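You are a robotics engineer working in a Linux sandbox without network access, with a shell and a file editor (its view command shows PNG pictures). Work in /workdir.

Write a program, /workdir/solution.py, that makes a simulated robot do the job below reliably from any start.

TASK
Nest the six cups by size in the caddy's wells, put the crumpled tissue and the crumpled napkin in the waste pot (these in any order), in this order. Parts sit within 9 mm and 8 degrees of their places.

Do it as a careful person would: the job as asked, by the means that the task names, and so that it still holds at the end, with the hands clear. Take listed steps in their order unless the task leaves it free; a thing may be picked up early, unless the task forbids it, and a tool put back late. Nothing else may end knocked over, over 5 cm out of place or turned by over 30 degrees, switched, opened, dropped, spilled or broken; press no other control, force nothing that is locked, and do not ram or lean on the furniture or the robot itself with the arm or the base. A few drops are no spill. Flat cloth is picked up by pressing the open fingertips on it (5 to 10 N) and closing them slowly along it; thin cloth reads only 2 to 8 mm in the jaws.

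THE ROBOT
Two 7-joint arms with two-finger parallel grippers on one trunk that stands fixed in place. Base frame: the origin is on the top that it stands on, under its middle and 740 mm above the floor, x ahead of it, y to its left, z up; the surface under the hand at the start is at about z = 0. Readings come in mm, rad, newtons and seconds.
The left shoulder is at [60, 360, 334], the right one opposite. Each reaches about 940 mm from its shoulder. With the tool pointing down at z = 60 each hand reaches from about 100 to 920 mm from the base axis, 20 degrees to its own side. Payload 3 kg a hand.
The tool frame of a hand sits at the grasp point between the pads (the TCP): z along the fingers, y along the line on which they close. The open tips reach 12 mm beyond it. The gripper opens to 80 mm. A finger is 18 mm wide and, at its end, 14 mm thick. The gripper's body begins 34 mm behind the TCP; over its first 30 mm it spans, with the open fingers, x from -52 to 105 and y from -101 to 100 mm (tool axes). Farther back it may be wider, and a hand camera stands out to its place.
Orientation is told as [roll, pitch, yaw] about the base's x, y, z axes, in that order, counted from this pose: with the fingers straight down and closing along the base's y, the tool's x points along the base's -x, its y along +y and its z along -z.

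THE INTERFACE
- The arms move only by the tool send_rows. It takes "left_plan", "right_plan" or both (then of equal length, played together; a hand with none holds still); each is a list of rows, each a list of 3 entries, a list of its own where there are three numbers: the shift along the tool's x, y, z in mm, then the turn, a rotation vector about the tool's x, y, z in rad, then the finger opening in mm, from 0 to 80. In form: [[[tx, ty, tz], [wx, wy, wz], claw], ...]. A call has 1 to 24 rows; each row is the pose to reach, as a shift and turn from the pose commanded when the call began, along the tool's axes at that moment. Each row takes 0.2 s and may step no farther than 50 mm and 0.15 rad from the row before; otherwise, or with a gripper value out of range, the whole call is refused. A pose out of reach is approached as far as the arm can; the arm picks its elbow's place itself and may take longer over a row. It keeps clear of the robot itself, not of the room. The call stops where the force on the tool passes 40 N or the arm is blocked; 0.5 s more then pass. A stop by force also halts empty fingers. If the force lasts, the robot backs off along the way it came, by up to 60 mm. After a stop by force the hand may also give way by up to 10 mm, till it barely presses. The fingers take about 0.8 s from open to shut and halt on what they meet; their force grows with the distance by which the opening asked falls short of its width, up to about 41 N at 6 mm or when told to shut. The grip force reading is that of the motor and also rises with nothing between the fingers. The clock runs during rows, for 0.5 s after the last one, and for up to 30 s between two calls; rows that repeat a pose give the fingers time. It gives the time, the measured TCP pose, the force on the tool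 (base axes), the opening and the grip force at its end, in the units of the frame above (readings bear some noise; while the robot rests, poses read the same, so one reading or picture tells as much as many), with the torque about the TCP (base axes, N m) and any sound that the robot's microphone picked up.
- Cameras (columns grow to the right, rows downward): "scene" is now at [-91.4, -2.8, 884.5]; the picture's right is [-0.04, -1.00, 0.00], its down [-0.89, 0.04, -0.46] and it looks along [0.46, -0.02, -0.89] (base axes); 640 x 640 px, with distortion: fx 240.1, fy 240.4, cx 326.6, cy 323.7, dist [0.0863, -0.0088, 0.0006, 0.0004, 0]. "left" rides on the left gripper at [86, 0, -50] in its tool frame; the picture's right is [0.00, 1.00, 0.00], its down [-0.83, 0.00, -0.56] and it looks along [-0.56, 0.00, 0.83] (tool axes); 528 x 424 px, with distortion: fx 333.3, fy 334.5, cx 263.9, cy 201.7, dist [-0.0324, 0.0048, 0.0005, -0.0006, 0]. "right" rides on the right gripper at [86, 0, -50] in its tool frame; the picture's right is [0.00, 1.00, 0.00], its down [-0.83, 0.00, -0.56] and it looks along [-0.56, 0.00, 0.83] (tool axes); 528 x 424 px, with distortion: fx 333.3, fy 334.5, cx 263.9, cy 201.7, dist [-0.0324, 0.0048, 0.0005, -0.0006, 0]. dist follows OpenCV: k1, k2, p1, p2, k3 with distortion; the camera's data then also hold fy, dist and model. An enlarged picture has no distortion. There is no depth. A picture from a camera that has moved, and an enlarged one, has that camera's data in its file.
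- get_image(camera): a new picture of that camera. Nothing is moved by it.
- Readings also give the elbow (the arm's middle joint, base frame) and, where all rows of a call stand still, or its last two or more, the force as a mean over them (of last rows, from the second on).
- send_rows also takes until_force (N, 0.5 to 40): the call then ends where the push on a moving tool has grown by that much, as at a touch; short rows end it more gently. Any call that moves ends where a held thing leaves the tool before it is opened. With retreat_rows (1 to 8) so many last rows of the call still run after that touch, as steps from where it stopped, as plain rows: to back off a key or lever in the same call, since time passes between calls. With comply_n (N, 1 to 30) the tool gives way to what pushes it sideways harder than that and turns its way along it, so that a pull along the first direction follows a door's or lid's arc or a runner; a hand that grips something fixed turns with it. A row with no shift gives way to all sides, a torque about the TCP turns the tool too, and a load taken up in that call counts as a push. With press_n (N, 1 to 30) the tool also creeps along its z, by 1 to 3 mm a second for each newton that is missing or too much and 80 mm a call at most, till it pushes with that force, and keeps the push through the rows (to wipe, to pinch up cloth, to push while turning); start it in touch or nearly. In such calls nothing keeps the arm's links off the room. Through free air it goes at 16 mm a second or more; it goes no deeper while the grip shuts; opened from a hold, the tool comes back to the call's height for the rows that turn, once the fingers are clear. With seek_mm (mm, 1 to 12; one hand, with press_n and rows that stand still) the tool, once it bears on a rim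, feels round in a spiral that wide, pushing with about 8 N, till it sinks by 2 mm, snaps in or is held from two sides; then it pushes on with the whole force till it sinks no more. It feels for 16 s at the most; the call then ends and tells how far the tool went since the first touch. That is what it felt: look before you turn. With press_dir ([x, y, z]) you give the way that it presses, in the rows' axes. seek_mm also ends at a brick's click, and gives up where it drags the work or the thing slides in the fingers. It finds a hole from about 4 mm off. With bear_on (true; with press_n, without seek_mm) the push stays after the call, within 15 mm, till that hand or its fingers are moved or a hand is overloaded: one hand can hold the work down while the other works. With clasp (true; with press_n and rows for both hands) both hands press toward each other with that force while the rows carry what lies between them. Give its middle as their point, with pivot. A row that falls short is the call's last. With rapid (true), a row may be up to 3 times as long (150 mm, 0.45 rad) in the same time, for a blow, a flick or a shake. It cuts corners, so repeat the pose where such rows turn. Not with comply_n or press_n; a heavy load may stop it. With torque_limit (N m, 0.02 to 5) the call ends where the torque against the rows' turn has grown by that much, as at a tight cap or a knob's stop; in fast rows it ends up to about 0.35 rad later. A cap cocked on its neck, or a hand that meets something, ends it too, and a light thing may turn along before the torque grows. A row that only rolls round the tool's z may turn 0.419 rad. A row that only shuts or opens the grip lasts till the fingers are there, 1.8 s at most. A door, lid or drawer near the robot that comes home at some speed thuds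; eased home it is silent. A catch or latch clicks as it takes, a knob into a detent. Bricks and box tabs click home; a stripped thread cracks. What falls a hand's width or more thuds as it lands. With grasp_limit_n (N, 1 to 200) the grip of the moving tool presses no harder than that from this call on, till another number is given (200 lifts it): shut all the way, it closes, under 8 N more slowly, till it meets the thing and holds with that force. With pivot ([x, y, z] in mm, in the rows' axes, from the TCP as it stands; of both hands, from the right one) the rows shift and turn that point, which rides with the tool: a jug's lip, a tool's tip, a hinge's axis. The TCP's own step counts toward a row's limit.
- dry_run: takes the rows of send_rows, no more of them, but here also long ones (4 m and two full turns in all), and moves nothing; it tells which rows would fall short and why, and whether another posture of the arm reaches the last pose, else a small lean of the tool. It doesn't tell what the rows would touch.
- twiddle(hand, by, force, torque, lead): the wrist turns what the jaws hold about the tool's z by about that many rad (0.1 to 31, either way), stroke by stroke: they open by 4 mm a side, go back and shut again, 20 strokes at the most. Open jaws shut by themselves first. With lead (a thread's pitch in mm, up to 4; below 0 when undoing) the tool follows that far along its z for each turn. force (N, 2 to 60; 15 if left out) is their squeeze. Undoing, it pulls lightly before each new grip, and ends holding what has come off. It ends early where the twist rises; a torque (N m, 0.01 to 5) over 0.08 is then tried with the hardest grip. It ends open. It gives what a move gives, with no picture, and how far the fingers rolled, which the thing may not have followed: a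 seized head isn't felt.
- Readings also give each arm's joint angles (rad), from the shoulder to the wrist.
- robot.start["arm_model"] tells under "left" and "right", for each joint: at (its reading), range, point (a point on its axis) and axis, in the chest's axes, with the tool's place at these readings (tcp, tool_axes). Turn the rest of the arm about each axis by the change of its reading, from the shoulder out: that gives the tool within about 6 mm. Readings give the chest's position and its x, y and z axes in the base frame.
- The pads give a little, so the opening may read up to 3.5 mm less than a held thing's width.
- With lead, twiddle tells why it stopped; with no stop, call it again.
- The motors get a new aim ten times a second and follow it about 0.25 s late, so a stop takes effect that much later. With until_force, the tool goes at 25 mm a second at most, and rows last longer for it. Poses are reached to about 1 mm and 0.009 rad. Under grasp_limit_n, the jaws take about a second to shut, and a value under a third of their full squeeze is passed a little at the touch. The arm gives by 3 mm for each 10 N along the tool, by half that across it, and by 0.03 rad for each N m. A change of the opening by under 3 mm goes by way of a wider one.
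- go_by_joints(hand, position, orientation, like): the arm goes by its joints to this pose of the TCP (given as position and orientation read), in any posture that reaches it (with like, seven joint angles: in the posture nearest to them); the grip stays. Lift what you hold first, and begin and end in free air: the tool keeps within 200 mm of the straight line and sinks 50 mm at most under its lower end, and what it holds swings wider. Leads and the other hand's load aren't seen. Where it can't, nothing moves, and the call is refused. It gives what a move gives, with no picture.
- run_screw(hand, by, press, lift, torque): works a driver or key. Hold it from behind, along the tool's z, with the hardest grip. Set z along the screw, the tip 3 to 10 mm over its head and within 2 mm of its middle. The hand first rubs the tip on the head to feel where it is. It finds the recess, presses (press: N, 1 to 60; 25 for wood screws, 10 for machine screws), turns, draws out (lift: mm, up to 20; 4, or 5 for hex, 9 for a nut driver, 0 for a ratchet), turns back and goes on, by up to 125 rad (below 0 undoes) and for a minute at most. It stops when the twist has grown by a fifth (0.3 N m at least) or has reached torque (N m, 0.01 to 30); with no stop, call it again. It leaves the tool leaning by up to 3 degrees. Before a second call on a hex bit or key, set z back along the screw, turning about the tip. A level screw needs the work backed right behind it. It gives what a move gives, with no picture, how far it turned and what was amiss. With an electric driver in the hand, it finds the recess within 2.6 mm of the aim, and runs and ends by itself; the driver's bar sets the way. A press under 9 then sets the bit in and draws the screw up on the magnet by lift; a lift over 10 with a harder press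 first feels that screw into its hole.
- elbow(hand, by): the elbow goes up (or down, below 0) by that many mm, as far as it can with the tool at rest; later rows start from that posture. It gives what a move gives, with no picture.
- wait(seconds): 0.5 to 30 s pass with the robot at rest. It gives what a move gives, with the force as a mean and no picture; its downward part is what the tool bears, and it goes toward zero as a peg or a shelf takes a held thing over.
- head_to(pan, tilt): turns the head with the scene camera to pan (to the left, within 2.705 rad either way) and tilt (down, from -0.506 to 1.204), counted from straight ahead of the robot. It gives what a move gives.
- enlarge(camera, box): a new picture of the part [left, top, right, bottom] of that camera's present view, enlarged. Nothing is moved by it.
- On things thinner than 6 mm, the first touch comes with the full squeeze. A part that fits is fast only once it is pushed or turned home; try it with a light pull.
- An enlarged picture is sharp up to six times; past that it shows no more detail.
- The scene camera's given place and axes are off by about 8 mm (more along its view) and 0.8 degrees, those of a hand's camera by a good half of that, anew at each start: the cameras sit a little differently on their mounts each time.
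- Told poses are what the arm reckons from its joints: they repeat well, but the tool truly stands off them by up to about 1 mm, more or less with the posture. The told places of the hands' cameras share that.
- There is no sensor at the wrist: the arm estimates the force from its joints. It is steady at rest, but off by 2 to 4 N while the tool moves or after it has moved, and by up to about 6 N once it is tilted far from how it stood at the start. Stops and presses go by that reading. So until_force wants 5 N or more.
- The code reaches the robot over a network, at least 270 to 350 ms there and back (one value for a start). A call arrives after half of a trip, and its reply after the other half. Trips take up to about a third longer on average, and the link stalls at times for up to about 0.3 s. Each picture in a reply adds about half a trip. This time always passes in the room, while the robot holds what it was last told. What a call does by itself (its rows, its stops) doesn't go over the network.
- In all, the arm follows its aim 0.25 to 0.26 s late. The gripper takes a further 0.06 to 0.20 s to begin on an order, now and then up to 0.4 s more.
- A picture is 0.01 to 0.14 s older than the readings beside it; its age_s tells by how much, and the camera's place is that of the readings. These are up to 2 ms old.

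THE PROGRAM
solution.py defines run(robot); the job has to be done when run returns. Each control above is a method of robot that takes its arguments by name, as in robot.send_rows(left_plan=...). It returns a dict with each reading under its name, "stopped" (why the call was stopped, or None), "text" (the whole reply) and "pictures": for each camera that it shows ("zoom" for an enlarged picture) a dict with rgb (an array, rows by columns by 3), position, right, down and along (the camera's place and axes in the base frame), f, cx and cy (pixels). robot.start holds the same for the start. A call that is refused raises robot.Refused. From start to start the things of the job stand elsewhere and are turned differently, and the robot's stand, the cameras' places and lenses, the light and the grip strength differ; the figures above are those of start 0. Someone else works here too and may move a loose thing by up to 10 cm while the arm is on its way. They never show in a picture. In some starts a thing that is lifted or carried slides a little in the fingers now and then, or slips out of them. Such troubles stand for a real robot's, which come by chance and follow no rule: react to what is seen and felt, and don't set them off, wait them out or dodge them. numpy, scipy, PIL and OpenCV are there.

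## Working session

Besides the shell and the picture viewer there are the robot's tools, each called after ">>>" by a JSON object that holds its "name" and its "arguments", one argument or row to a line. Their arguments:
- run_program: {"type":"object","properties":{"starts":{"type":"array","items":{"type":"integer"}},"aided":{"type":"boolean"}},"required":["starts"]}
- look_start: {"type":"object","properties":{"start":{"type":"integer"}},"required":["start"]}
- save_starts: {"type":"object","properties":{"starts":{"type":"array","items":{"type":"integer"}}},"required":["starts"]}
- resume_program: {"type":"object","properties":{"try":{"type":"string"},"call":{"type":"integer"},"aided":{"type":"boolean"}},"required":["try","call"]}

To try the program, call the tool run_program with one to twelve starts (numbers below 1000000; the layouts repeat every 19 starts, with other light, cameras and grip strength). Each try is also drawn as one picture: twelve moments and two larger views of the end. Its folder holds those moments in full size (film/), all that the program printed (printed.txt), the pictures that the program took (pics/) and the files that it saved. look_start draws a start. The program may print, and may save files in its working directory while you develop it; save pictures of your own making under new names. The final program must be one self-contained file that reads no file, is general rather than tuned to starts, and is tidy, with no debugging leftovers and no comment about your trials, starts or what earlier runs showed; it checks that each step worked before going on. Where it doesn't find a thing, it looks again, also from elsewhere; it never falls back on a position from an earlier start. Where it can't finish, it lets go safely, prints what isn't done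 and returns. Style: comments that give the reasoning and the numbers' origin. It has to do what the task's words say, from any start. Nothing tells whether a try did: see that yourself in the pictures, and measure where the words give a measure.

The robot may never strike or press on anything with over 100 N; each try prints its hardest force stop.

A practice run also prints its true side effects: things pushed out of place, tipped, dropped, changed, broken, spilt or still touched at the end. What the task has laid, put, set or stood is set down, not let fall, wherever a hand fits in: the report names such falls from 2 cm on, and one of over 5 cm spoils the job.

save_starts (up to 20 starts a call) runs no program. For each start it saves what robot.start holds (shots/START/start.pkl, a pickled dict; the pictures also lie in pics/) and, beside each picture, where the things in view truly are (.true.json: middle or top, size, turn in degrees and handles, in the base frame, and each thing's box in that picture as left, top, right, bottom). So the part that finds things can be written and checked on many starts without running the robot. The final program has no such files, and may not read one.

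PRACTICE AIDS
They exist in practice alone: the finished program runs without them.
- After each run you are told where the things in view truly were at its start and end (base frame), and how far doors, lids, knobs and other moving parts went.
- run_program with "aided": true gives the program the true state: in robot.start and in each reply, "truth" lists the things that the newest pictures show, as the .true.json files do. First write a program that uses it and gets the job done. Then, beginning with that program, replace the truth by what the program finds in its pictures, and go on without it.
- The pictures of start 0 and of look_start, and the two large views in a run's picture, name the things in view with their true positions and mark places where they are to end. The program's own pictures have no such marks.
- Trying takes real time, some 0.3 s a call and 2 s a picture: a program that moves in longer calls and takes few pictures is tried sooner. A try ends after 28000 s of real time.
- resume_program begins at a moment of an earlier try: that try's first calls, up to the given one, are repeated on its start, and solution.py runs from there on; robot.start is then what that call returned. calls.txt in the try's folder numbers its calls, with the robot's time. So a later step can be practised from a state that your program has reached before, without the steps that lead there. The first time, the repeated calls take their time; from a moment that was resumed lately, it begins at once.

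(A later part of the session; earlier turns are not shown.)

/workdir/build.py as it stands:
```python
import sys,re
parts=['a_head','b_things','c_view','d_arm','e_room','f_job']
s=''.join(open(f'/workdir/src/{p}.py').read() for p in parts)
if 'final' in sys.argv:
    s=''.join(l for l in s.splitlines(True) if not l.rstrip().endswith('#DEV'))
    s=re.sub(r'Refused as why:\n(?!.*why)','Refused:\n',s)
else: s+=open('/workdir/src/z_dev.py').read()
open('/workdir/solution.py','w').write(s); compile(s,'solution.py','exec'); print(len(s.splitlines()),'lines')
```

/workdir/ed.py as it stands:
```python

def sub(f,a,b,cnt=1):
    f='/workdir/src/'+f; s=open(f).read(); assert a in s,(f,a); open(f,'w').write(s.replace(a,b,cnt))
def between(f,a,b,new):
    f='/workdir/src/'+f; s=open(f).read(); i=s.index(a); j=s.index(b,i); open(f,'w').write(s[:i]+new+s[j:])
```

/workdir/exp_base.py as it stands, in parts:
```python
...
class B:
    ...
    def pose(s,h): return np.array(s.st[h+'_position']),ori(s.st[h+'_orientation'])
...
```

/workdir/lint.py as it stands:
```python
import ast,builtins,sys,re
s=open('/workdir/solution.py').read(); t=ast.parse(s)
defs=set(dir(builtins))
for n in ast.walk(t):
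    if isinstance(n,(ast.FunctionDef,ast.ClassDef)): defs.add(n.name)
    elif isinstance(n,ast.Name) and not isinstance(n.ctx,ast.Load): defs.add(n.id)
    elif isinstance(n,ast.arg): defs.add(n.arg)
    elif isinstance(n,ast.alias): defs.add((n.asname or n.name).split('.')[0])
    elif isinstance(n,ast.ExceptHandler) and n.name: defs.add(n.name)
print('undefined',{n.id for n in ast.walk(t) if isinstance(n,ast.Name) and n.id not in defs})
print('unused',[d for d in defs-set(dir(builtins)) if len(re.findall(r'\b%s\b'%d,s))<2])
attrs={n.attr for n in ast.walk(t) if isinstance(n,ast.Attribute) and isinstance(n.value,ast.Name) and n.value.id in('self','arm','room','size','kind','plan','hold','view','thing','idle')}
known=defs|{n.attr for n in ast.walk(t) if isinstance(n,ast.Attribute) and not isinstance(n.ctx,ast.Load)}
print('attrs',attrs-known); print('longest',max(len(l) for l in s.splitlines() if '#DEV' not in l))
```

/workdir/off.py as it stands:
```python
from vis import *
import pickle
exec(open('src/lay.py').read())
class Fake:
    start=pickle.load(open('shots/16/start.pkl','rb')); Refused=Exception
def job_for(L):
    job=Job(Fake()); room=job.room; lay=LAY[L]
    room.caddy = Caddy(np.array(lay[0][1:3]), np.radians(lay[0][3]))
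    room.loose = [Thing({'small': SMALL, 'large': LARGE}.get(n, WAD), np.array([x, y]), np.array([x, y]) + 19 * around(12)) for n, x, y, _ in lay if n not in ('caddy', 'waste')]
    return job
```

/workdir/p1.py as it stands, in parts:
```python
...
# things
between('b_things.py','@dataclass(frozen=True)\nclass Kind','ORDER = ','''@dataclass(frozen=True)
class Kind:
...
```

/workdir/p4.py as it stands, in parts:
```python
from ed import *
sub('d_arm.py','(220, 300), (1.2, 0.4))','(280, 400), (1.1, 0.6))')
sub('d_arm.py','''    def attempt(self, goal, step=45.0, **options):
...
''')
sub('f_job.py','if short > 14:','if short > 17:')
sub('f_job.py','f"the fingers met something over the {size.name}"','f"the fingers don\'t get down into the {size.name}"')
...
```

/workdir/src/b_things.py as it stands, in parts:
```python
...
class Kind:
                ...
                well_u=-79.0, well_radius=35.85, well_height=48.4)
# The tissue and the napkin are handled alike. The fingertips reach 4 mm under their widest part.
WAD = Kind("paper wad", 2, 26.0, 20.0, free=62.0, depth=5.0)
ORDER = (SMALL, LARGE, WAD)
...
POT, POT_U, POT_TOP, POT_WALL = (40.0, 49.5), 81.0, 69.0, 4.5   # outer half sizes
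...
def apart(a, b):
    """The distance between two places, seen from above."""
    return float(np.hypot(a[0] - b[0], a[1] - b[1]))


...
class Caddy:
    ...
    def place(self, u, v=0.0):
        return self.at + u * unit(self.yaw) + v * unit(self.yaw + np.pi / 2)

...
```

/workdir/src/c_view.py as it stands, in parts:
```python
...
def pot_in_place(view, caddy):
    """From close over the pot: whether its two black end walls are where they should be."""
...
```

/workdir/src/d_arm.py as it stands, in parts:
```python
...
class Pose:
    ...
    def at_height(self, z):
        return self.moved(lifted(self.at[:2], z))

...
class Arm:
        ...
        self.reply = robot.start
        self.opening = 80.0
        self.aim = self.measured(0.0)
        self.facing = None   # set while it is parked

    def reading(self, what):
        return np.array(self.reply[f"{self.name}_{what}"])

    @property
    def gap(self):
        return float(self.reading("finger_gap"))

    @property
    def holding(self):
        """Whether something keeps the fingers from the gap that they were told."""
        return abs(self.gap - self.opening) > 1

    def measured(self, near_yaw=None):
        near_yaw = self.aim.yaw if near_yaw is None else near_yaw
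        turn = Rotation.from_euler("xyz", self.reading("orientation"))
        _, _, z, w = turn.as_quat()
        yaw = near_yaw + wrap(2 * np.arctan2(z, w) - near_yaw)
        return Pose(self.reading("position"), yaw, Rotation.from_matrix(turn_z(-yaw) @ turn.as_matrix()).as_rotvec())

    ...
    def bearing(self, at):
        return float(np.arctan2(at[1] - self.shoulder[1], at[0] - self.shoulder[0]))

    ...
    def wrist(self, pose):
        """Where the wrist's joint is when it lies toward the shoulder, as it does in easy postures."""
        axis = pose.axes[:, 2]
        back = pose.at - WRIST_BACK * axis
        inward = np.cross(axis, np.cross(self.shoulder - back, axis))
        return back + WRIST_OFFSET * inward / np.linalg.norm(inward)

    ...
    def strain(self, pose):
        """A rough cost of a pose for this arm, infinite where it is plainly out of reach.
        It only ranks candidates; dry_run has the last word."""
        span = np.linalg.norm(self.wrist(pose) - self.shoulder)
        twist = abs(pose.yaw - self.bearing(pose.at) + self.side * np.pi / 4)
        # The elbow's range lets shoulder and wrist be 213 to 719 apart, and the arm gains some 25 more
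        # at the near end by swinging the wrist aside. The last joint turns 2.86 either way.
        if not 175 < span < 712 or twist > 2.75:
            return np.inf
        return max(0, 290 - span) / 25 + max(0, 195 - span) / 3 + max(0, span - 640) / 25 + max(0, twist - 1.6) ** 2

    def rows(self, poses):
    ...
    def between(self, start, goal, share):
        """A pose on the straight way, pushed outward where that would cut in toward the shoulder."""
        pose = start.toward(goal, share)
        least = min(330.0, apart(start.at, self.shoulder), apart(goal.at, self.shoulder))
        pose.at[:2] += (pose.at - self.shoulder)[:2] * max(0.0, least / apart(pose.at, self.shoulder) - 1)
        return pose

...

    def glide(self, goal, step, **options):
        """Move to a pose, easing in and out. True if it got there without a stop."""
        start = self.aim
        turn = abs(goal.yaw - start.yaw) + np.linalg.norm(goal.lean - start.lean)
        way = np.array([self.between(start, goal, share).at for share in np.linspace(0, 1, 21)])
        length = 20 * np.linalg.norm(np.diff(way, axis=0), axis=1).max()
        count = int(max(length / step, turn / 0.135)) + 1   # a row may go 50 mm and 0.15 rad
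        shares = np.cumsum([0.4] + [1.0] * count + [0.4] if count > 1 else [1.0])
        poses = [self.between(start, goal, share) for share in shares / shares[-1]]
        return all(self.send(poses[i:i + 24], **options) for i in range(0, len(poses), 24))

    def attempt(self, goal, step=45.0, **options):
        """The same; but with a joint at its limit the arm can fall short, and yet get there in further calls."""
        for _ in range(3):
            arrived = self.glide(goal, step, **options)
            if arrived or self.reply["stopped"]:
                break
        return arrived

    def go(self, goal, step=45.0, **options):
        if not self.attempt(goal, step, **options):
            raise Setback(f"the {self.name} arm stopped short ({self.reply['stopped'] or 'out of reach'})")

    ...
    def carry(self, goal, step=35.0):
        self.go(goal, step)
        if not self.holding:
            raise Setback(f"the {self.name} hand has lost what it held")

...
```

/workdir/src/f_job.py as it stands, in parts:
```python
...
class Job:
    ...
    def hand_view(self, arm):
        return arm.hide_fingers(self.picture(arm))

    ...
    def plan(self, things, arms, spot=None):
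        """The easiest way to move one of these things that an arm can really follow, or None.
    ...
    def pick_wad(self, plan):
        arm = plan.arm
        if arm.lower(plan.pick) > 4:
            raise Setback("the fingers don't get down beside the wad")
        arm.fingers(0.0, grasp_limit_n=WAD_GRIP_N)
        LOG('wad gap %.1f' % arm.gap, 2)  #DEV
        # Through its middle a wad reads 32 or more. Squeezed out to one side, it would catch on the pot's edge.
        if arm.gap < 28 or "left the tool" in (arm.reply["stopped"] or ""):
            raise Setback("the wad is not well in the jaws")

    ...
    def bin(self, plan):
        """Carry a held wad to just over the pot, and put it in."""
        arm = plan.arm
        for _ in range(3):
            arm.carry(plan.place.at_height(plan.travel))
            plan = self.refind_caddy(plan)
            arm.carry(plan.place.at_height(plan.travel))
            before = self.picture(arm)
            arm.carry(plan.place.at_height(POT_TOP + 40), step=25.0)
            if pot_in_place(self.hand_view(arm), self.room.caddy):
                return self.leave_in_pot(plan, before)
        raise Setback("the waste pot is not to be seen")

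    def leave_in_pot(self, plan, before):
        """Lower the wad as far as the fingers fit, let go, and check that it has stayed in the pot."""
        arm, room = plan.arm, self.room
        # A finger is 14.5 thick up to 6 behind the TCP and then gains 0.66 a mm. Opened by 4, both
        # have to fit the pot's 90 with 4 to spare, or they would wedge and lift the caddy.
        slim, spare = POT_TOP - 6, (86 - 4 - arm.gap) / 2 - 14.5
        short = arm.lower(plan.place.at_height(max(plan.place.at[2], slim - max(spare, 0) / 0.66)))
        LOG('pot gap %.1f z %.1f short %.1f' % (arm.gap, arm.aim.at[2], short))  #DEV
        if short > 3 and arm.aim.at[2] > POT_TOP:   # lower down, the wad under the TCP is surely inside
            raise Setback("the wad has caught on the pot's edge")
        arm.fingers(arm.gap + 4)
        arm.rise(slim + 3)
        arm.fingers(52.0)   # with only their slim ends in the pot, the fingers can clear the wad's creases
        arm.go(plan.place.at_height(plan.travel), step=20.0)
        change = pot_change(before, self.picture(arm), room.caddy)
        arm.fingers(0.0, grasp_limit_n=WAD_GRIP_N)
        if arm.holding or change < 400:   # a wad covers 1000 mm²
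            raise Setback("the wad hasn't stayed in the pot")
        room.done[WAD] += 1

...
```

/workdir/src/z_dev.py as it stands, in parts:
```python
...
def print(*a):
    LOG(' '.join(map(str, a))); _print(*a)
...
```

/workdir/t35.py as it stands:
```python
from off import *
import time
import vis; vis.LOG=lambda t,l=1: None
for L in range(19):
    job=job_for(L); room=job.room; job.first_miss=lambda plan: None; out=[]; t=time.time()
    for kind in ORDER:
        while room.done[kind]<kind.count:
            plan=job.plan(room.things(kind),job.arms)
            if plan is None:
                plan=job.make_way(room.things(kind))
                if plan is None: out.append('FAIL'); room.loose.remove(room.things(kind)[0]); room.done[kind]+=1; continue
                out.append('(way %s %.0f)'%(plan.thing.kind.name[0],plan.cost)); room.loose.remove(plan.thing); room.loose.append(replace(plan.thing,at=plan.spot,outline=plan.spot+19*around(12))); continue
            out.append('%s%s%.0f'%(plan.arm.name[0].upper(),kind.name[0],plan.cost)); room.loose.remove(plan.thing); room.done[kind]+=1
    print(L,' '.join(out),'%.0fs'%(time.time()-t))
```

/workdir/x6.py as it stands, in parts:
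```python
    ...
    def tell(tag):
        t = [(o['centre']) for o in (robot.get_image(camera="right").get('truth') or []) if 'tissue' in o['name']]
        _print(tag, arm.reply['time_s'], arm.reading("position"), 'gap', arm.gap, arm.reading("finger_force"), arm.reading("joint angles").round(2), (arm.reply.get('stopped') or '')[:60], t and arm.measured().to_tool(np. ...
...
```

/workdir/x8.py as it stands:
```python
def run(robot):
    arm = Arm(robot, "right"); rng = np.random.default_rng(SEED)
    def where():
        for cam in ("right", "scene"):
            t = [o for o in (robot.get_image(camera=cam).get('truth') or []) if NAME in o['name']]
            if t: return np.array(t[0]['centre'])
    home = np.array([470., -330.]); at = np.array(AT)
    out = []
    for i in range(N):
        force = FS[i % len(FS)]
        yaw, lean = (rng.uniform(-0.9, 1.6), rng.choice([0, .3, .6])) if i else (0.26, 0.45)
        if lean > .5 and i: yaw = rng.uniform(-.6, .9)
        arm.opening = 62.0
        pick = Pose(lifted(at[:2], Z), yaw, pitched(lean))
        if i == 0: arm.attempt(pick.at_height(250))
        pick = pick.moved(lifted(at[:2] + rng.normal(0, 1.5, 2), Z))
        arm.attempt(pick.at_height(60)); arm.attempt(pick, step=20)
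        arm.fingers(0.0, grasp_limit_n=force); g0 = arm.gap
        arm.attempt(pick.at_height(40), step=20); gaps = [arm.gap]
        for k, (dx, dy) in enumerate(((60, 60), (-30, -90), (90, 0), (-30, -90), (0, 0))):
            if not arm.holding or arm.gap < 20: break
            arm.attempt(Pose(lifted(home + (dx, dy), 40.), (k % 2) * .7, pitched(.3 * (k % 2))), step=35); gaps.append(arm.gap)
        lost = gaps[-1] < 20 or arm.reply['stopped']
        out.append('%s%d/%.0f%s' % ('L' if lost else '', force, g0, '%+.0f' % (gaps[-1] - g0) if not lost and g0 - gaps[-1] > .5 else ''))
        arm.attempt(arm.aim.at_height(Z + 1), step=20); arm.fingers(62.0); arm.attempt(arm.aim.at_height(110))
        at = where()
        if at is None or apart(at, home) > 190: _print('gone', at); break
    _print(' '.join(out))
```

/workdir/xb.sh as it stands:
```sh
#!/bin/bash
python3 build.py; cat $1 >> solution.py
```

```bash
cd /workdir; python3 - <<'E'
from ed import *
sub('d_arm.py','count = int(max(length / step, turn / 0.135)) + 1   # a row may go 50 mm and 0.15 rad','count = int(max(length, turn / 0.003) / step) + 1   # a row may go 50 mm and 0.15 rad')
E
sed -i 's/step=35); gaps/step=STEP); gaps/' x8.py; (echo; echo "AT=[302,-294]; Z=21; FS=(15,6,30); N=45; SEED=1; STEP=14; NAME='tissue'"; cat x8.py) > x8b.py; ./xb.sh x8b.py
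```

```text
1468 lines
```

>>> {"name": "resume_program", "arguments": {
  "try": "036_start203",
  "call": 262,
  "aided": true
}}

```text
start 203: the program ran to its end; ended at 2526 s after 755 calls; force stops 1, the hardest at 47 N; side effects: none; picture: runs/045_start203/film.png
truly, at the start (base frame, mm): cup caddy middle [269.0, 72.0, 35.0], turned -82.0 degrees; small used cup middle [296.0, -134.0, 34.0], turned -157.0 degrees; small used cup middle [582.0, 77.0, 34.0], turned -138.0 degrees; small used cup middle [467.0, -5.0, 34.0], turned -154.0 degrees; large used cup middle [217.0, 298.0, 78.0], turned -127.0 degrees; large used cup middle [517.0, 225.0, 78.0], turned 176.0 degrees; large used cup middle [506.0, -152.0, 78.0], turned -30.0 degrees; crumpled tissue middle [302.0, -294.0, 14.0], turned 112.0 degrees; waste pot top [280.0, -8.0, 14.0], turned -82.0 degrees; crumpled napkin middle [387.0, 411.0, 12.0], turned -141.0 degrees
truly, at the end (base frame, mm): cup caddy middle [269.0, 72.0, 35.0], turned -82.0 degrees; small used cup middle [269.0, 72.0, 70.0], turned -157.0 degrees; small used cup middle [269.0, 72.0, 48.0], turned -140.0 degrees; large used cup middle [258.0, 151.0, 120.0], turned -143.0 degrees; large used cup middle [258.0, 151.0, 105.0], turned 131.0 degrees; large used cup middle [258.0, 151.0, 92.0], turned -30.0 degrees; crumpled tissue middle [479.0, -330.0, 11.0], turned -94.0 degrees; waste pot top [280.0, -8.0, 14.0], turned -82.0 degrees; crumpled napkin middle [281.0, -9.0, 26.0], turned 107.0 degrees
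15/38 6/39 30/40 15/41 6/40 30/38 L15/40 6/40 30/40 L15/31 6/39 30/40 15/33 6/33 30/36 15/40 6/40 30/30 15/34-1 6/35 L30/40 15/38 L6/38 30/31 L15/36 6/39 30/40 15/32-1 6/39 30/38 15/33 6/40 30/31 15/31 6/40 30/40 15/40 6/40 30/40-1 15/38 6/38 L30/38 15/32 L6/38 30/38
```

```bash
cd /workdir; cat > p5.py <<'E'
from ed import *
sub('b_things.py','''# The tissue and the napkin are handled alike. The fingertips reach 4 mm under their widest part.
WAD = Kind("paper wad", 2, 26.0, 20.0, free=62.0, depth=5.0)''','''# The tissue and the napkin are handled alike. They work loose from the very fingertips, so these go
# as deep as they can: 5 mm over the table, and 2 at the steepest lean.
WAD = Kind("paper wad", 2, 26.0, 20.0, free=62.0, depth=9.0)''')
sub('d_arm.py','    def glide(self, goal, step, **options):','    def attempt(self, goal, step=45.0, **options):')
between('d_arm.py','''    def attempt(self, goal, step=45.0, **options):
        """The same;''','    def go(self','')
sub('d_arm.py','''    def measured(self, near_yaw=None):''','''    @property
    def slipped(self):
        """Whether the last call ended because the held thing got away."""
        return "left the tool" in (self.reply["stopped"] or "")

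    def measured(self, near_yaw=None):''')
sub('f_job.py','''if arm.gap < 28 or "left the tool" in (arm.reply["stopped"] or ""):''','if arm.gap < 28 or arm.slipped:')
sub('f_job.py','''            arm.carry(plan.place.at_height(POT_TOP + 40), step=25.0)
            if pot_in_place(self.hand_view(arm), self.room.caddy):
''','''            arm.attempt(plan.place.at_height(POT_TOP + 40), step=25.0)
            # A wad that slips out from here on may well land in the pot; the check at the end will tell.
            if arm.slipped or pot_in_place(self.hand_view(arm), self.room.caddy):
''')
sub('f_job.py','''        if short > 3 and arm.aim.at[2] > POT_TOP:   # lower''','''        if short > 3 and arm.aim.at[2] > POT_TOP and not arm.slipped:   # lower''')
sub('d_arm.py','''        span = np.linalg.norm(self.wrist(pose) - self.shoulder)
        twist''','''        wrist = self.wrist(pose)
        span = np.linalg.norm(wrist - self.shoulder)
        twist''')
sub('d_arm.py','''        return max(0, 290 - span) / 25 + max(0, 195 - span) / 3 + max(0, span - 640) / 25 + max(0, twist - 1.6) ** 2
''','''        # Unless the hand leans outward, that swing may bring the wrist's housing up against the arm's own foot.
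        jams = span < 213 and self.side * (self.bearing(wrist) - self.bearing(pose.at)) < 0.02
        return (max(0, 290 - span) / 25 + max(0, 195 - span) / 3 + 2 * jams
                + max(0, span - 640) / 25 + max(0, twist - 1.6) ** 2)
''')
E
python3 p5.py; sed -n '/def attempt/,/def rise/p' src/d_arm.py; python3 t35.py; python3 - <<'E'
from off import *
for L,at in ((16,(223,-368)),(14,(224,-341)),(8,(229,326))):
    job=job_for(L); job.first_miss=lambda plan: None
    t=min(job.room.loose,key=lambda t:apart(t.at,at)); arm=job.arms[at[1]<0]
    p=job.plan([t],[arm],np.array([520.,-80])); print(arm.side*(arm.bearing(arm.wrist(p.pick))-arm.bearing(p.pick.at)), np.linalg.norm(arm.wrist(p.pick)-arm.shoulder))
E
python3 build.py; python3 lint.py
```

```text
    def attempt(self, goal, step=45.0, **options):
        """Move to a pose, easing in and out. True if it got there without a stop."""
        start = self.aim
        turn = abs(goal.yaw - start.yaw) + np.linalg.norm(goal.lean - start.lean)
        way = np.array([self.between(start, goal, share).at for share in np.linspace(0, 1, 21)])
        length = 20 * np.linalg.norm(np.diff(way, axis=0), axis=1).max()
        count = int(max(length, turn / 0.003) / step) + 1   # a row may go 50 mm and 0.15 rad
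        shares = np.cumsum([0.4] + [1.0] * count + [0.4] if count > 1 else [1.0])
        poses = [self.between(start, goal, share) for share in shares / shares[-1]]
        return all(self.send(poses[i:i + 24], **options) for i in range(0, len(poses), 24))

    def go(self, goal, step=45.0, **options):
        if not self.attempt(goal, step, **options):
            raise Setback(f"the {self.name} arm stopped short ({self.reply['stopped'] or 'out of reach'})")

    def rise(self, z):
0 Rs0 Ls1 Ls3 Rl0 Ll1 Rl1 Lp9 Lp9 3s
1 Ls1 Ls2 Ls17 Rl0 Ll1 Ll2 Lp9 Rp11 4s
2 Ls1 Ls1 Ls17 Rl0 Ll0 Rl1 Lp7 Lp8 4s
3 Ls1 Ls1 Ls1 Rl0 Ll0 Rl4 Lp7 Rp14 4s
4 Rs1 Rs1 Ls2 Ll0 Rl1 Rl1 Lp12 Lp11 4s
5 Ls1 Ls1 Ls36 Ll0 Ll1 Rl1 Lp20 Lp24 4s
6 Rs0 Ls1 Ls1 Ll1 Ll1 Rl4 Rp7 Rp8 4s
7 Rs0 Rs1 Ls1 Rl0 Ll1 Rl11 Lp7 Lp7 4s
8 Ls1 Ls2 Ls3 Rl1 Ll2 Rl18 Lp8 Lp9 3s
9 Ls0 Ls1 Ls5 Rl0 Rl1 Ll1 Lp8 Lp8 4s
10 Rs1 Rs1 Ls2 Rl0 Ll1 Rl2 Lp7 Rp16 4s
11 Ls1 Ls3 Ls5 Rl0 Ll1 Rl2 Rp6 Lp7 4s
12 Ls1 Ls1 Ls19 Ll1 Rl2 Rl16 Lp6 Rp12 3s
13 Rs1 Rs1 Ls1 Rl0 Rl2 Rl21 Lp7 Lp7 4s
14 Ls1 Ls1 Ls24 Ll1 Ll1 Rl2 Lp7 Rp8 4s
15 Rs1 Rs1 Ls2 Rl1 Ll2 Rl3 Lp8 Rp14 4s
16 Ls1 Ls1 Ls26 Ll1 Ll1 Rl3 Rp9 Rp8 3s
17 Ls0 Rs1 Ls7 Rl1 Rl1 Rl22 Lp7 Lp9 3s
18 Rs1 Rs1 Ls3 Rl0 Rl1 Rl1 Lp9 Lp9 4s
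   plan right small cup at [ 223. -368.] cost 10.9 pick yaw -0.26 lean 0.55 room 47 place yaw 3.40 lean [0.   0.55] z 66 room 19 refusals 0 spot [520. -80.]
0.0909102067419073 200.1565834985411
   plan right small cup at [ 224. -341.] cost 11.6 pick yaw -0.52 lean 0.55 room 29 place yaw 0.79 lean [0.   0.55] z 66 room 19 refusals 0 spot [520. -80.]
0.266847069799402 189.7866544785683
   plan left large cup at [229. 326.] cost 7.3 pick yaw 0.00 lean 0.55 room 75 place yaw -2.09 lean [0.   0.55] z 151 room 43 refusals 0 spot [520. -80.]
0.0927066319335728 207.88269790135817
1471 lines
undefined set()
unused ['__getattr__']
attrs set()
longest 257
```

```bash
cd /workdir && python3 build.py && python3 lint.py; wc -l solution.py; ls runs | tail -3
```

```text
1471 lines
undefined set()
unused ['__getattr__']
attrs set()
longest 257
1471 solution.py
043_start203
044_start203
045_start203
```

```bash
cd /workdir && cat src/a_head.py src/b_things.py src/c_view.py
```

```text
"""Nest the six cups by size in the caddy's wells, then put the two paper wads in its waste pot.

Each thing is handled in one round: survey the table with the head camera, choose an arm and hand
poses that are clear and in reach, look again with the hand camera from close by, pick, carry, set
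down by touch, and check the result in a picture.

A large cup (93 mm) is wider than the jaws (80 mm), and a finger outside a cup would land on the
rim of the cup below it. So cups are held from inside, on the backs of the spread fingers.
The small cups go first, because the large stack would leave the hand no room over the small well.

Lengths are in mm and angles in rad, in the base frame unless noted.
"""
import re
from contextlib import suppress
from dataclasses import dataclass, replace
from functools import cached_property
from itertools import chain, islice, product

import cv2
import numpy as np
from scipy.ndimage import binary_fill_holes, gaussian_filter1d
from scipy.optimize import least_squares
from scipy.spatial.transform import Rotation


# ---------------------------------------------------------------------------------------------
# The things. Their sizes are measured in pictures; their places are found anew each time.
# ---------------------------------------------------------------------------------------------


@dataclass(frozen=True)
class Kind:
    name: str
    count: int
    height: float   # of a cup: to the middle of its rim's 3 mm bead
    radius: float   # of a cup: that of the bead's middle
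    free: float   # finger gap for coming and going, with 8 mm or more to spare all round
    depth: float   # TCP under the top when taking hold


@dataclass(frozen=True)
class CupSize(Kind):
    foot: float   # radius of the bottom
    pitch: float   # from rim to rim in a nested stack
    touch: float   # finger gap at which the fingers' backs meet the wall
    well_u: float   # its well's place along the caddy
    well_radius: float
    well_height: float


# In a cup, 6 mm more depth would bring the fingers' slanted part onto the rim.
SMALL = CupSize("small cup", 3, 67.0, 28.85, free=4.0, depth=1.0, foot=21.0, pitch=9.0, touch=23.0,
                well_u=0.0, well_radius=27.7, well_height=36.4)
LARGE = CupSize("large cup", 3, 154.0, 44.55, free=24.0, depth=3.0, foot=28.5, pitch=13.0, touch=55.0,
                well_u=-79.0, well_radius=35.85, well_height=48.4)
# The tissue and the napkin are handled alike. They work loose from the very fingertips, so these go
# as deep as they can: 5 mm over the table, and 2 at the steepest lean.
WAD = Kind("paper wad", 2, 26.0, 20.0, free=62.0, depth=9.0)
ORDER = (SMALL, LARGE, WAD)

# The caddy's frame: u along the board toward the pot, v across, the origin in the board's middle.
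BOARD, BOARD_TOP = (125.0, 56.0), 14.0   # half length and half width; the floor of wells and pot
POT, POT_U, POT_TOP, POT_WALL = (40.0, 49.5), 81.0, 69.0, 4.5   # outer half sizes
TABLE = (np.array([40.0, -580.0]), np.array([760.0, 580.0]))   # the part that the arms can serve
MIDDLE = np.array([450.0, 0.0])   # both arms reach it with ease
UP = np.array([0.0, 0.0, 1.0])


class Setback(Exception):
    """A step didn't work out. The table is then surveyed again and the round begins anew."""


def wrap(angle):
    return (angle + np.pi) % (2 * np.pi) - np.pi


def turn_z(angle):
    c, s = np.cos(angle), np.sin(angle)
    return np.array([[c, -s, 0], [s, c, 0], [0, 0, 1.0]])


def unit(angle):
    return np.stack([np.cos(angle), np.sin(angle)], -1)


def around(count):
    return unit(np.arange(count) * 2 * np.pi / count)


def lifted(xy, z):
    xy = np.asarray(xy, float)
    return np.concatenate([xy, np.broadcast_to(z, xy.shape[:-1])[..., None]], -1)


def apart(a, b):
    """The distance between two places, seen from above."""
    return float(np.hypot(a[0] - b[0], a[1] - b[1]))


def box_distance(local, half):
    """The distance to a box about the origin, below 0 inside it."""
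    over = abs(local) - half
    return np.linalg.norm(np.maximum(over, 0), axis=-1) + np.minimum(over.max(-1), 0)


def cone(foot, foot_radius, rim, rim_radius):
    """Points round both ends of an upright cup."""
    flat = lifted(around(24), 0.0)
    return np.concatenate([foot + foot_radius * flat, rim + rim_radius * flat])


@dataclass(eq=False)
class Thing:
    kind: Kind
    at: np.ndarray
    outline: np.ndarray = None   # of a wad, seen from above

    def width(self, heading):
        return float(np.ptp(self.outline @ unit(heading)))


@dataclass
class Caddy:
    at: np.ndarray
    yaw: float

    def place(self, u, v=0.0):
        return self.at + u * unit(self.yaw) + v * unit(self.yaw + np.pi / 2)

    def local(self, xy):
        return (xy - self.at) @ turn_z(self.yaw)[:2, :2]

    def corners(self, u, half, *heights):
        return np.array([[*self.place(u + a * half[0], b * half[1]), z]
                         for a in (-1, 1) for b in (-1, 1) for z in heights])


# ---------------------------------------------------------------------------------------------
# Pictures. There is no depth, so each thing is sought in a top view at its own known height.
# ---------------------------------------------------------------------------------------------


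class View:
    """A picture with its camera. Colours are logarithms, counted from the picture's median (the
    grey table), which removes the camera's brightness and colour cast."""

    def __init__(self, camera, picture):
        self.camera, self.picture = camera, picture
        logs = np.log(picture["rgb"].astype(np.float32) + 6)   # the 6 damps the grain in the dark
        light, warm = logs.mean(-1), logs[..., 0] - logs[..., 2]   # warm is high on wood, small cups and napkin
        self.light, self.warm = light - np.median(light), warm - np.median(warm)
        self.focal = np.array([picture["f"], picture.get("fy", picture["f"])])
        self.middle = np.array([picture["cx"], picture["cy"]])
        self.distortion = np.array(picture.get("dist", np.zeros(5)), float)
        self.blind = np.zeros(self.light.shape, np.uint8)
        self.mounted(np.zeros(6))

    def mounted(self, mount):
        """Correct the camera's told place by a shift and a rotation vector, in its own axes."""
        told = np.array([self.picture[axis] for axis in ("right", "down", "along")])
        self.position = self.picture["position"] + mount[:3] @ told
        self.axes = Rotation.from_rotvec(mount[3:]).as_matrix() @ told
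        return self

    def project(self, points):
        seen = (points - self.position) @ self.axes.T
        # Clipping keeps points that are behind the camera or far outside from folding back in.
        x, y = np.moveaxis(np.clip(seen[..., :2] / np.maximum(seen[..., 2:], 1e-3), -1.6, 1.6), -1, 0)
        k1, k2, p1, p2, _ = self.distortion
        r2 = x * x + y * y
        radial = 1 + k1 * r2 + k2 * r2 * r2
        bent = [x * radial + 2 * p1 * x * y + p2 * (r2 + 2 * x * x),
                y * radial + 2 * p2 * x * y + p1 * (r2 + 2 * y * y)]
        return np.stack(bent, -1) * self.focal + self.middle

    def on_level(self, pixels, z):
        """The xy where these pixels' rays meet the level plane at z."""
        flat = ((pixels - self.middle) / self.focal).reshape(-1, 1, 2)
        rays = lifted(cv2.undistortPoints(flat, np.eye(3), self.distortion)[:, 0], 1.0) @ self.axes
        return self.position[:2] + rays[:, :2] * ((z - self.position[2]) / rays[:, 2])[:, None]

    def sample(self, channel, points):
        """The channel's values at a 2-D array of points; NaN where the picture doesn't show them."""
        known = np.where(self.blind, np.float32(np.nan), channel)
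        return cv2.remap(known, self.project(points).astype(np.float32), None, cv2.INTER_LINEAR,
                         borderValue=np.nan)

    def shown(self, points):
        """The share of these points that lies in the picture's usable part."""
        return np.isfinite(self.sample(self.light, points[None])).mean()

    def hide(self, points):
        """From now on, leave out the part of the picture that the hull of these points covers."""
        if ((points - self.position) @ self.axes[2]).min() > 10:
            cv2.fillConvexPoly(self.blind, cv2.convexHull(self.project(points).astype(np.int32)), 1)


def joined(left, right):
    """One picture from two enlargements that lie side by side in the same camera's view."""
    scale = left["f"] / right["f"]
    move = np.array([[scale, 0, left["cx"] - scale * right["cx"]], [0, scale, left["cy"] - scale * right["cy"]]])
    rows, columns = left["rgb"].shape[:2]
    size = int(move[0, 2] + scale * right["rgb"].shape[1]), rows
    rgb = cv2.warpAffine(right["rgb"], move, size, borderMode=cv2.BORDER_REPLICATE)
    rgb[:, :columns] = left["rgb"]
    return {**left, "rgb": rgb}


def grid(low, high, step):
    """The xy of a top view's cells, indexed [x, y]."""
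    return np.stack(np.meshgrid(*(np.arange(a, b, step) for a, b in zip(low, high)), indexing="ij"), -1)


def shifted(image, offset):
    """The top view, read at each cell plus an offset in cells (one for all, or one for each)."""
    rows, columns = np.indices(image.shape, np.float32)
    offset = np.float32(offset)
    return cv2.remap(image, columns + offset[..., 1], rows + offset[..., 0], cv2.INTER_LINEAR, borderValue=np.nan)


SPOKES = around(90)


@dataclass
class Ring:
    """A level, bright ring in one picture: a cup's rim or a well's edge."""
    view: View
    z: float   # the height and the radius that it was sought with
    sought: float
    at: np.ndarray
    radius: float
    share: float   # of its round that was traced
    pixels: np.ndarray

    @property
    def centre(self):
        """Its middle in space: a ring that looks too wide is that much nearer to the camera."""
        camera = self.view.position
        return camera + (lifted(self.at, self.z) - camera) * self.sought / self.radius


def flank(view, points, spokes):
    """The level step across a 3 mm bead; longer where it is seen at a slant."""
    ray = points - view.position
    return 3.0 * np.hypot(1, (ray[..., :2] * spokes).sum(-1) / ray[..., 2])[..., None] * spokes


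def bead_scores(view, spokes, middles, radii):
    """How much like a rim's bead the picture is, up to 2, for each spoke and each circle. A bead is
    brighter than the cup's inside and differs from what lies outside; in the hand's shade the table
    may outshine it. Each of its two edges counts half at a contrast of 0.1, ten times the grain."""
    points = middles + lifted(np.reshape(radii, (-1, 1)) * spokes[:, None], 0.0)
    step = lifted(flank(view, points, spokes[:, None]), 0.0)

    def rise(channel, edge):
        inside, outside = (view.sample(cv2.GaussianBlur(channel, (0, 0), 0.8), points + (edge + side) * step)
                           for side in (-0.3, 0.3))
        return gaussian_filter1d(np.nan_to_num(outside - inside), 1.5, axis=0)

    inner, outer = rise(view.light, -0.5), np.hypot(rise(view.light, 0.5), rise(view.warm, 0.5) / 2)
    return inner / (abs(inner) + 0.1) + outer / (outer + 0.1)


def trace_ring(view, at, sought, z, slack=4.0, least=0.3):
    """Find a rim or edge within slack of the given circle, over at least that share of its round."""
    circle, step = np.array([*at, sought], float), 0.25
    offsets = np.arange(-12, 12.1, step)
    for reach, swell in ((slack, 1.5), (1.0, 0.75)):   # try shifts and radii: first coarsely, then finely
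        scores = bead_scores(view, SPOKES, lifted(circle[:2], z), circle[2] + offsets)
        tries = np.stack(np.meshgrid(*(np.linspace(-a, a, n) for a, n in ((reach, 17), (reach, 17), (swell, 7)))), -1).reshape(-1, 3)
        index = np.round((tries @ lifted(SPOKES, 1.0).T - offsets[0]) / step).astype(int).clip(0, len(offsets) - 1)
        total = scores[np.arange(len(SPOKES)), index].mean(1) - 0.01 * (circle[2] + tries[:, 2] - sought) ** 2
        circle += tries[total.argmax()]
    offsets = np.arange(-1.5, 1.6, step)
    scores = bead_scores(view, SPOKES, lifted(circle[:2], z), circle[2] + offsets)
    crests = offsets[scores.argmax(1)]
    clear = (scores.max(1) > 0.9) & (abs(crests) < 1.1)
    if clear.mean() >= least:
        pixels = view.project(lifted(circle[:2] + (circle[2] + crests)[clear, None] * SPOKES[clear], z))
        return Ring(view, z, sought, circle[:2], circle[2], clear.mean(), pixels)


def find_rings(view, radius, z, low, high, least=0.6):
    """The rims of this radius and height between low and high, the most complete first.
    Chance arcs on other things make up about half a round at most."""
    step = 1.5
    cells = grid(low - radius - 6, high + radius + 6, step)
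    light = view.sample(cv2.GaussianBlur(view.light, (0, 0), 0.7), lifted(cells, z))
    votes = np.zeros_like(light)
    for spoke in around(36)[:18]:
        side = flank(view, lifted(cells[::8, ::8], z), spoke) * 1.15 / step
        side = cv2.resize(np.float32(side), light.shape[::-1])
        flanks = shifted(light, side), shifted(light, -side)
        ridge = (light - np.maximum(*flanks)) / 0.06
        for sign, outer in zip((1, -1), flanks):
            vote = np.nan_to_num(np.clip(np.maximum(ridge, np.minimum((outer - light) / 0.3, 0.6)), 0, 1))
            votes += np.nan_to_num(shifted(vote, sign * spoke * radius / step)) / 36
    rings = []
    for _ in range(10):
        at = cells[np.unravel_index(votes.argmax(), votes.shape)]
        if votes.max() < least / 2.5:
            break
        votes[np.linalg.norm(cells - at, axis=-1) < radius] = 0
        ring = trace_ring(view, at, radius, z, least=least)
        if ring and abs(ring.radius / radius - 1) < 0.07:   # an uncorrected camera is off by up to 4 %
            rings.append(ring)
    return sorted(rings, key=lambda ring: -ring.share)


def count_stack(view, size, well):
    """How many cups are nested in a well, from the height of the top rim; 0 if none is seen.
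    Seen from above, the top rim is whole, while the lower ones show by 0.65 at most."""
    tops = BOARD_TOP + size.height + size.pitch * np.arange(size.count)
    rings = [trace_ring(view, well, size.radius, top, 8.0, 0.75) for top in tops]
    rings = [ring for ring in rings if ring and apart(ring.centre, well) < 9]
    if not rings:
        return 0
    rim = min(rings, key=lambda ring: abs(ring.radius - size.radius)).centre
    over = rim[2] - tops - 2.5   # a cup may stick up to 5 mm short of its seat, but never goes below it
    LOG('stack off %s rim over %s' % ((rim[:2] - well).round(1), (rim[2] - tops).round(1)))  #DEV
    return 1 + int(abs(over).argmin()) if abs(over).min() < 6.5 else 0


def find_held_rim(view, size, near):
    """The height of a held cup's rim, from the third of it that faces the camera; None if unclear.
    The fingers keep it in place sideways."""
    toward = view.position - near
    spokes = unit(np.arctan2(toward[1], toward[0]) + np.linspace(-1.05, 1.05, 21))
    middles = near + np.arange(-24, 8, 0.5)[:, None] * UP
    scores = gaussian_filter1d(bead_scores(view, spokes, middles, size.radius).mean(0), 1.0)
    LOG('rim contrast %.2f' % scores.max(), 2)  #DEV
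    return middles[scores.argmax(), 2] if scores.max() > 1.2 else None   # a rim scores 1.6


def find_caddy(view, low, high):
    """The caddy with its middle between low and high, or None. The pattern is wood inside the board's
    outline and none outside, and the pot's black top edge with lighter things beside it."""
    step, reach = 5.0, 150.0   # the reach takes in the board at any yaw
    cells = grid(low - reach, high + reach + step, step)
    wood = np.clip(view.sample(view.warm, lifted(cells, BOARD_TOP)) / 0.5, 0, 1)
    dark = np.clip(-view.sample(view.light, lifted(cells, POT_TOP)) / 0.7, -0.5, 1.5)
    wood, dark = np.nan_to_num(wood, nan=0.3), np.nan_to_num(dark, nan=0.3)
    offsets = grid([-reach, -reach], [reach + 1, reach + 1], step)
    best, caddy = 0.65, None   # half of what it scores in full view
    for yaw in np.arange(0, 2 * np.pi, 0.1):
        local = Caddy(np.zeros(2), yaw).local(offsets)
        edge = box_distance(local, BOARD) / 15
        board = -edge * np.exp(-edge ** 2) * (local[..., 0] < POT_U - POT[0])
        edge = (box_distance(local - [POT_U, 0], POT) + POT_WALL / 2) / 7.5
        pot = (1 - 2 * edge ** 2) * np.exp(-edge ** 2)
        score = sum(cv2.matchTemplate(image, np.float32(2 * (shape - shape.mean()) / abs(shape).sum()), cv2.TM_CCORR)
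                    for image, shape in ((wood, board), (dark, pot)))
        if score.max() > best:
            best, caddy = score.max(), Caddy(cells[np.unravel_index(score.argmax(), score.shape)] + reach, yaw)
    LOG('caddy score %s %.2f' % (view.camera, best), 2)  #DEV
    return caddy and align_caddy(view, align_caddy(view, caddy, 2.5), 0.8)


def align_caddy(view, rough, step):
    """Shift and turn the caddy by up to five steps, till board and pot lie on their outlines.
    A side that faces the camera is outlined by its lower edge, any other by its upper one."""
    camera, shifts = rough.local(view.position[:2]), grid([-5, -5], [6, 6], 1.0).reshape(-1, 1, 2) * step
    yaws, scores = rough.yaw + np.arange(-5, 6) * step / 150, 0
    for u, half, low, high, channel in ((0, BOARD, 0, BOARD_TOP, view.warm), (POT_U, POT, BOARD_TOP, POT_TOP, -view.light)):
        normals = np.repeat(around(4).round(), 12, axis=0)
        edges = (normals + normals[:, ::-1] * np.tile(np.linspace(-0.85, 0.85, 12), 4)[:, None]) * half + [u, 0]
        heights = np.where(((camera - edges) * normals).sum(1) > 0, low, high)
        inside, outside = (view.sample(cv2.GaussianBlur(channel, (0, 0), 1.0), lifted(np.concatenate(
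            [rough.at + shifts + (edges + side * normals) @ turn_z(yaw)[:2, :2].T for yaw in yaws]), heights))
            for side in (-step - 0.5, step + 0.5))
        scores = scores + np.nan_to_num(np.tanh(np.maximum(inside - outside, 0))).sum(1)
    turn, shift = divmod(scores.argmax(), len(shifts))
    return Caddy(rough.at + shifts[shift, 0], yaws[turn])


def pot_in_place(view, caddy):
    """From close over the pot: whether its two black end walls are where they should be."""
    inside, outside = (view.sample(view.light, np.array([
        [[*caddy.place(POT_U + u, side * (POT[1] + step)), POT_TOP] for u in np.linspace(-35, 35, 15)]
        for side in (-1, 1)])) for step in (-6, 4))
    contrast = (outside - inside)[np.isfinite(outside - inside)]   # about 1
    LOG('pot edge %d points, %s' % (len(contrast), np.percentile(contrast, [15, 50]).round(2) if len(contrast) else ''), 2)  #DEV
    return len(contrast) > 5 and np.percentile(contrast, 15) > 0.25


def pot_change(before, after, caddy):
    """The area of the pot's inside that differs between two pictures from the same place, in mm²."""
    local = grid(-np.array(POT) + 10, np.array(POT) - 10, 1.0)
    cells = lifted(caddy.place(POT_U) + local @ turn_z(caddy.yaw)[:2, :2].T, BOARD_TOP + WAD.height)
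    changes = [cv2.GaussianBlur(after.sample(new, cells) - before.sample(old, cells), (0, 0), 1.5)
               for old, new in ((before.light, after.light), (before.warm, after.warm))]
    LOG('pot change %s' % [int((np.hypot(*changes) > t).sum()) for t in (.1, .15, .2, .3)], 2)  #DEV
    return (np.hypot(*changes) > 0.2).sum()


def creased(view, cells):
    """The cells (1 mm) that creased things cover: surely, and perhaps. The white tissue can be as grey as
    the table and the napkin is as brown as wood, but only they have crisp edges: the table's shades are soft."""
    crispness = 0
    for channel, weight in ((view.light, 1.0), (view.warm, 0.5)):
        top = view.sample(cv2.GaussianBlur(channel, (0, 0), 0.8), lifted(cells, WAD.height / 2))
        top = cv2.GaussianBlur(top, (5, 5), 0.8)
        crispness = crispness + weight * np.hypot(*np.gradient(top - cv2.GaussianBlur(top, (9, 9), 2.5)))
    seen = np.isfinite(crispness)
    least = max(0.008, 3.5 * np.median(crispness[seen]) if seen.any() else 0.0)   # well over the grain
    small, wide = (cv2.getStructuringElement(cv2.MORPH_ELLIPSE, (mm, mm)) for mm in (7, 15))
    for share in (1.0, 0.8):
        marked = np.uint8(np.nan_to_num(crispness) > share * least)
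        solid = binary_fill_holes(cv2.morphologyEx(marked, cv2.MORPH_CLOSE, small))
        yield cv2.morphologyEx(np.uint8(solid), cv2.MORPH_OPEN, wide)   # sheds lines and specks


def find_wads(view, low, high):
    """Compact, creased patches of a wad's size: 35 by 41 mm, and up to 14 more with blur and slant."""
    cells = grid(low - 40, high + 40, 1.0)
    wads = []
    for patches in creased(view, cells):
        for line in cv2.findContours(patches, cv2.RETR_EXTERNAL, cv2.CHAIN_APPROX_NONE)[0]:
            outline = cells[line[:, 0, 1], line[:, 0, 0]]
            at, widths = (outline.min(0) + outline.max(0)) / 2, np.ptp(outline @ around(24).T, axis=0)
            if (widths.min() > 27 and widths.max() < 64 and cv2.contourArea(line) > 0.62 * widths.min() * widths.max()
                    and all(apart(at, wad.at) > 25 for wad in wads)):
                wads.append(Thing(WAD, at, outline))
    return [wad for wad in wads if (TABLE[0] < wad.at).all() and (wad.at < TABLE[1]).all()]


def find_again(view, thing):
    """A thing that is still about where it was, else None. Less evidence has to do than for finding it:
    near the hand a rim is shaded and partly hidden, and a wad's shadow may join its patch."""
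    kind = thing.kind
    if kind is WAD:
        for wad in find_wads(view, thing.at - 70, thing.at + 70):
            if apart(wad.at, thing.at) < 15:
                return wad
        cells = grid(thing.at - 110, thing.at + 110, 1.0)
        core = next(creased(view, cells))[np.linalg.norm(cells - thing.at, axis=-1) < 13]
        LOG('wad core %.2f' % core.mean(), 2)  #DEV
        return thing if core.mean() > 0.8 else None
    shown = view.shown(lifted(thing.at + kind.radius * SPOKES, kind.height))
    ring = trace_ring(view, thing.at, kind.radius, kind.height, 6.0, max(0.2, 0.55 * shown))
    LOG('ring again %s of %.2f' % (ring and (round(ring.share, 2), round(ring.radius, 1)), shown), 2)  #DEV
    return ring and Thing(kind, ring.at)


def fit_mounts(rings):
    """The errors of the cameras' mounts that make all sightings of each ring agree, and the misfit.
    Uncorrected, the head camera misplaces things by up to 25 mm and a hand camera by up to 11."""
    cameras = ("scene", "left", "right")
    spreads = np.array([[8, 8, 15, 0.014, 0.014, 0.014]] + [[4.5, 4.5, 8, 0.008, 0.008, 0.008]] * 2)   # as told
    firsts, owners = [], []
    for ring in rings:   # two cups of a size stand at least 58 mm apart
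        same = [i for i, first in enumerate(firsts) if first.z == ring.z and apart(first.at, ring.at) < 40]
        owners.append(same[0] if same else len(firsts))
        firsts += [] if same else [ring]

    def misfits(guess):
        mounts, middles = guess[:18].reshape(3, 6) * spreads, guess[18:].reshape(-1, 2)
        parts = [guess[:18]]
        for ring, owner in zip(rings, owners):
            view = ring.view.mounted(mounts[cameras.index(ring.view.camera)])
            off = np.linalg.norm(view.on_level(ring.pixels[::6], ring.z) - middles[owner], axis=1) - ring.sought
            parts.append(off / 2.5)   # 15 such points count as the arm's own error of under 1 mm
        return np.concatenate(parts)

    fit = least_squares(misfits, np.concatenate([np.zeros(18), *(ring.at for ring in firsts)]), loss="soft_l1")
    return dict(zip(cameras, fit.x[:18].reshape(3, 6) * spreads)), 2.5 * np.percentile(abs(fit.fun[18:]), 90)
```

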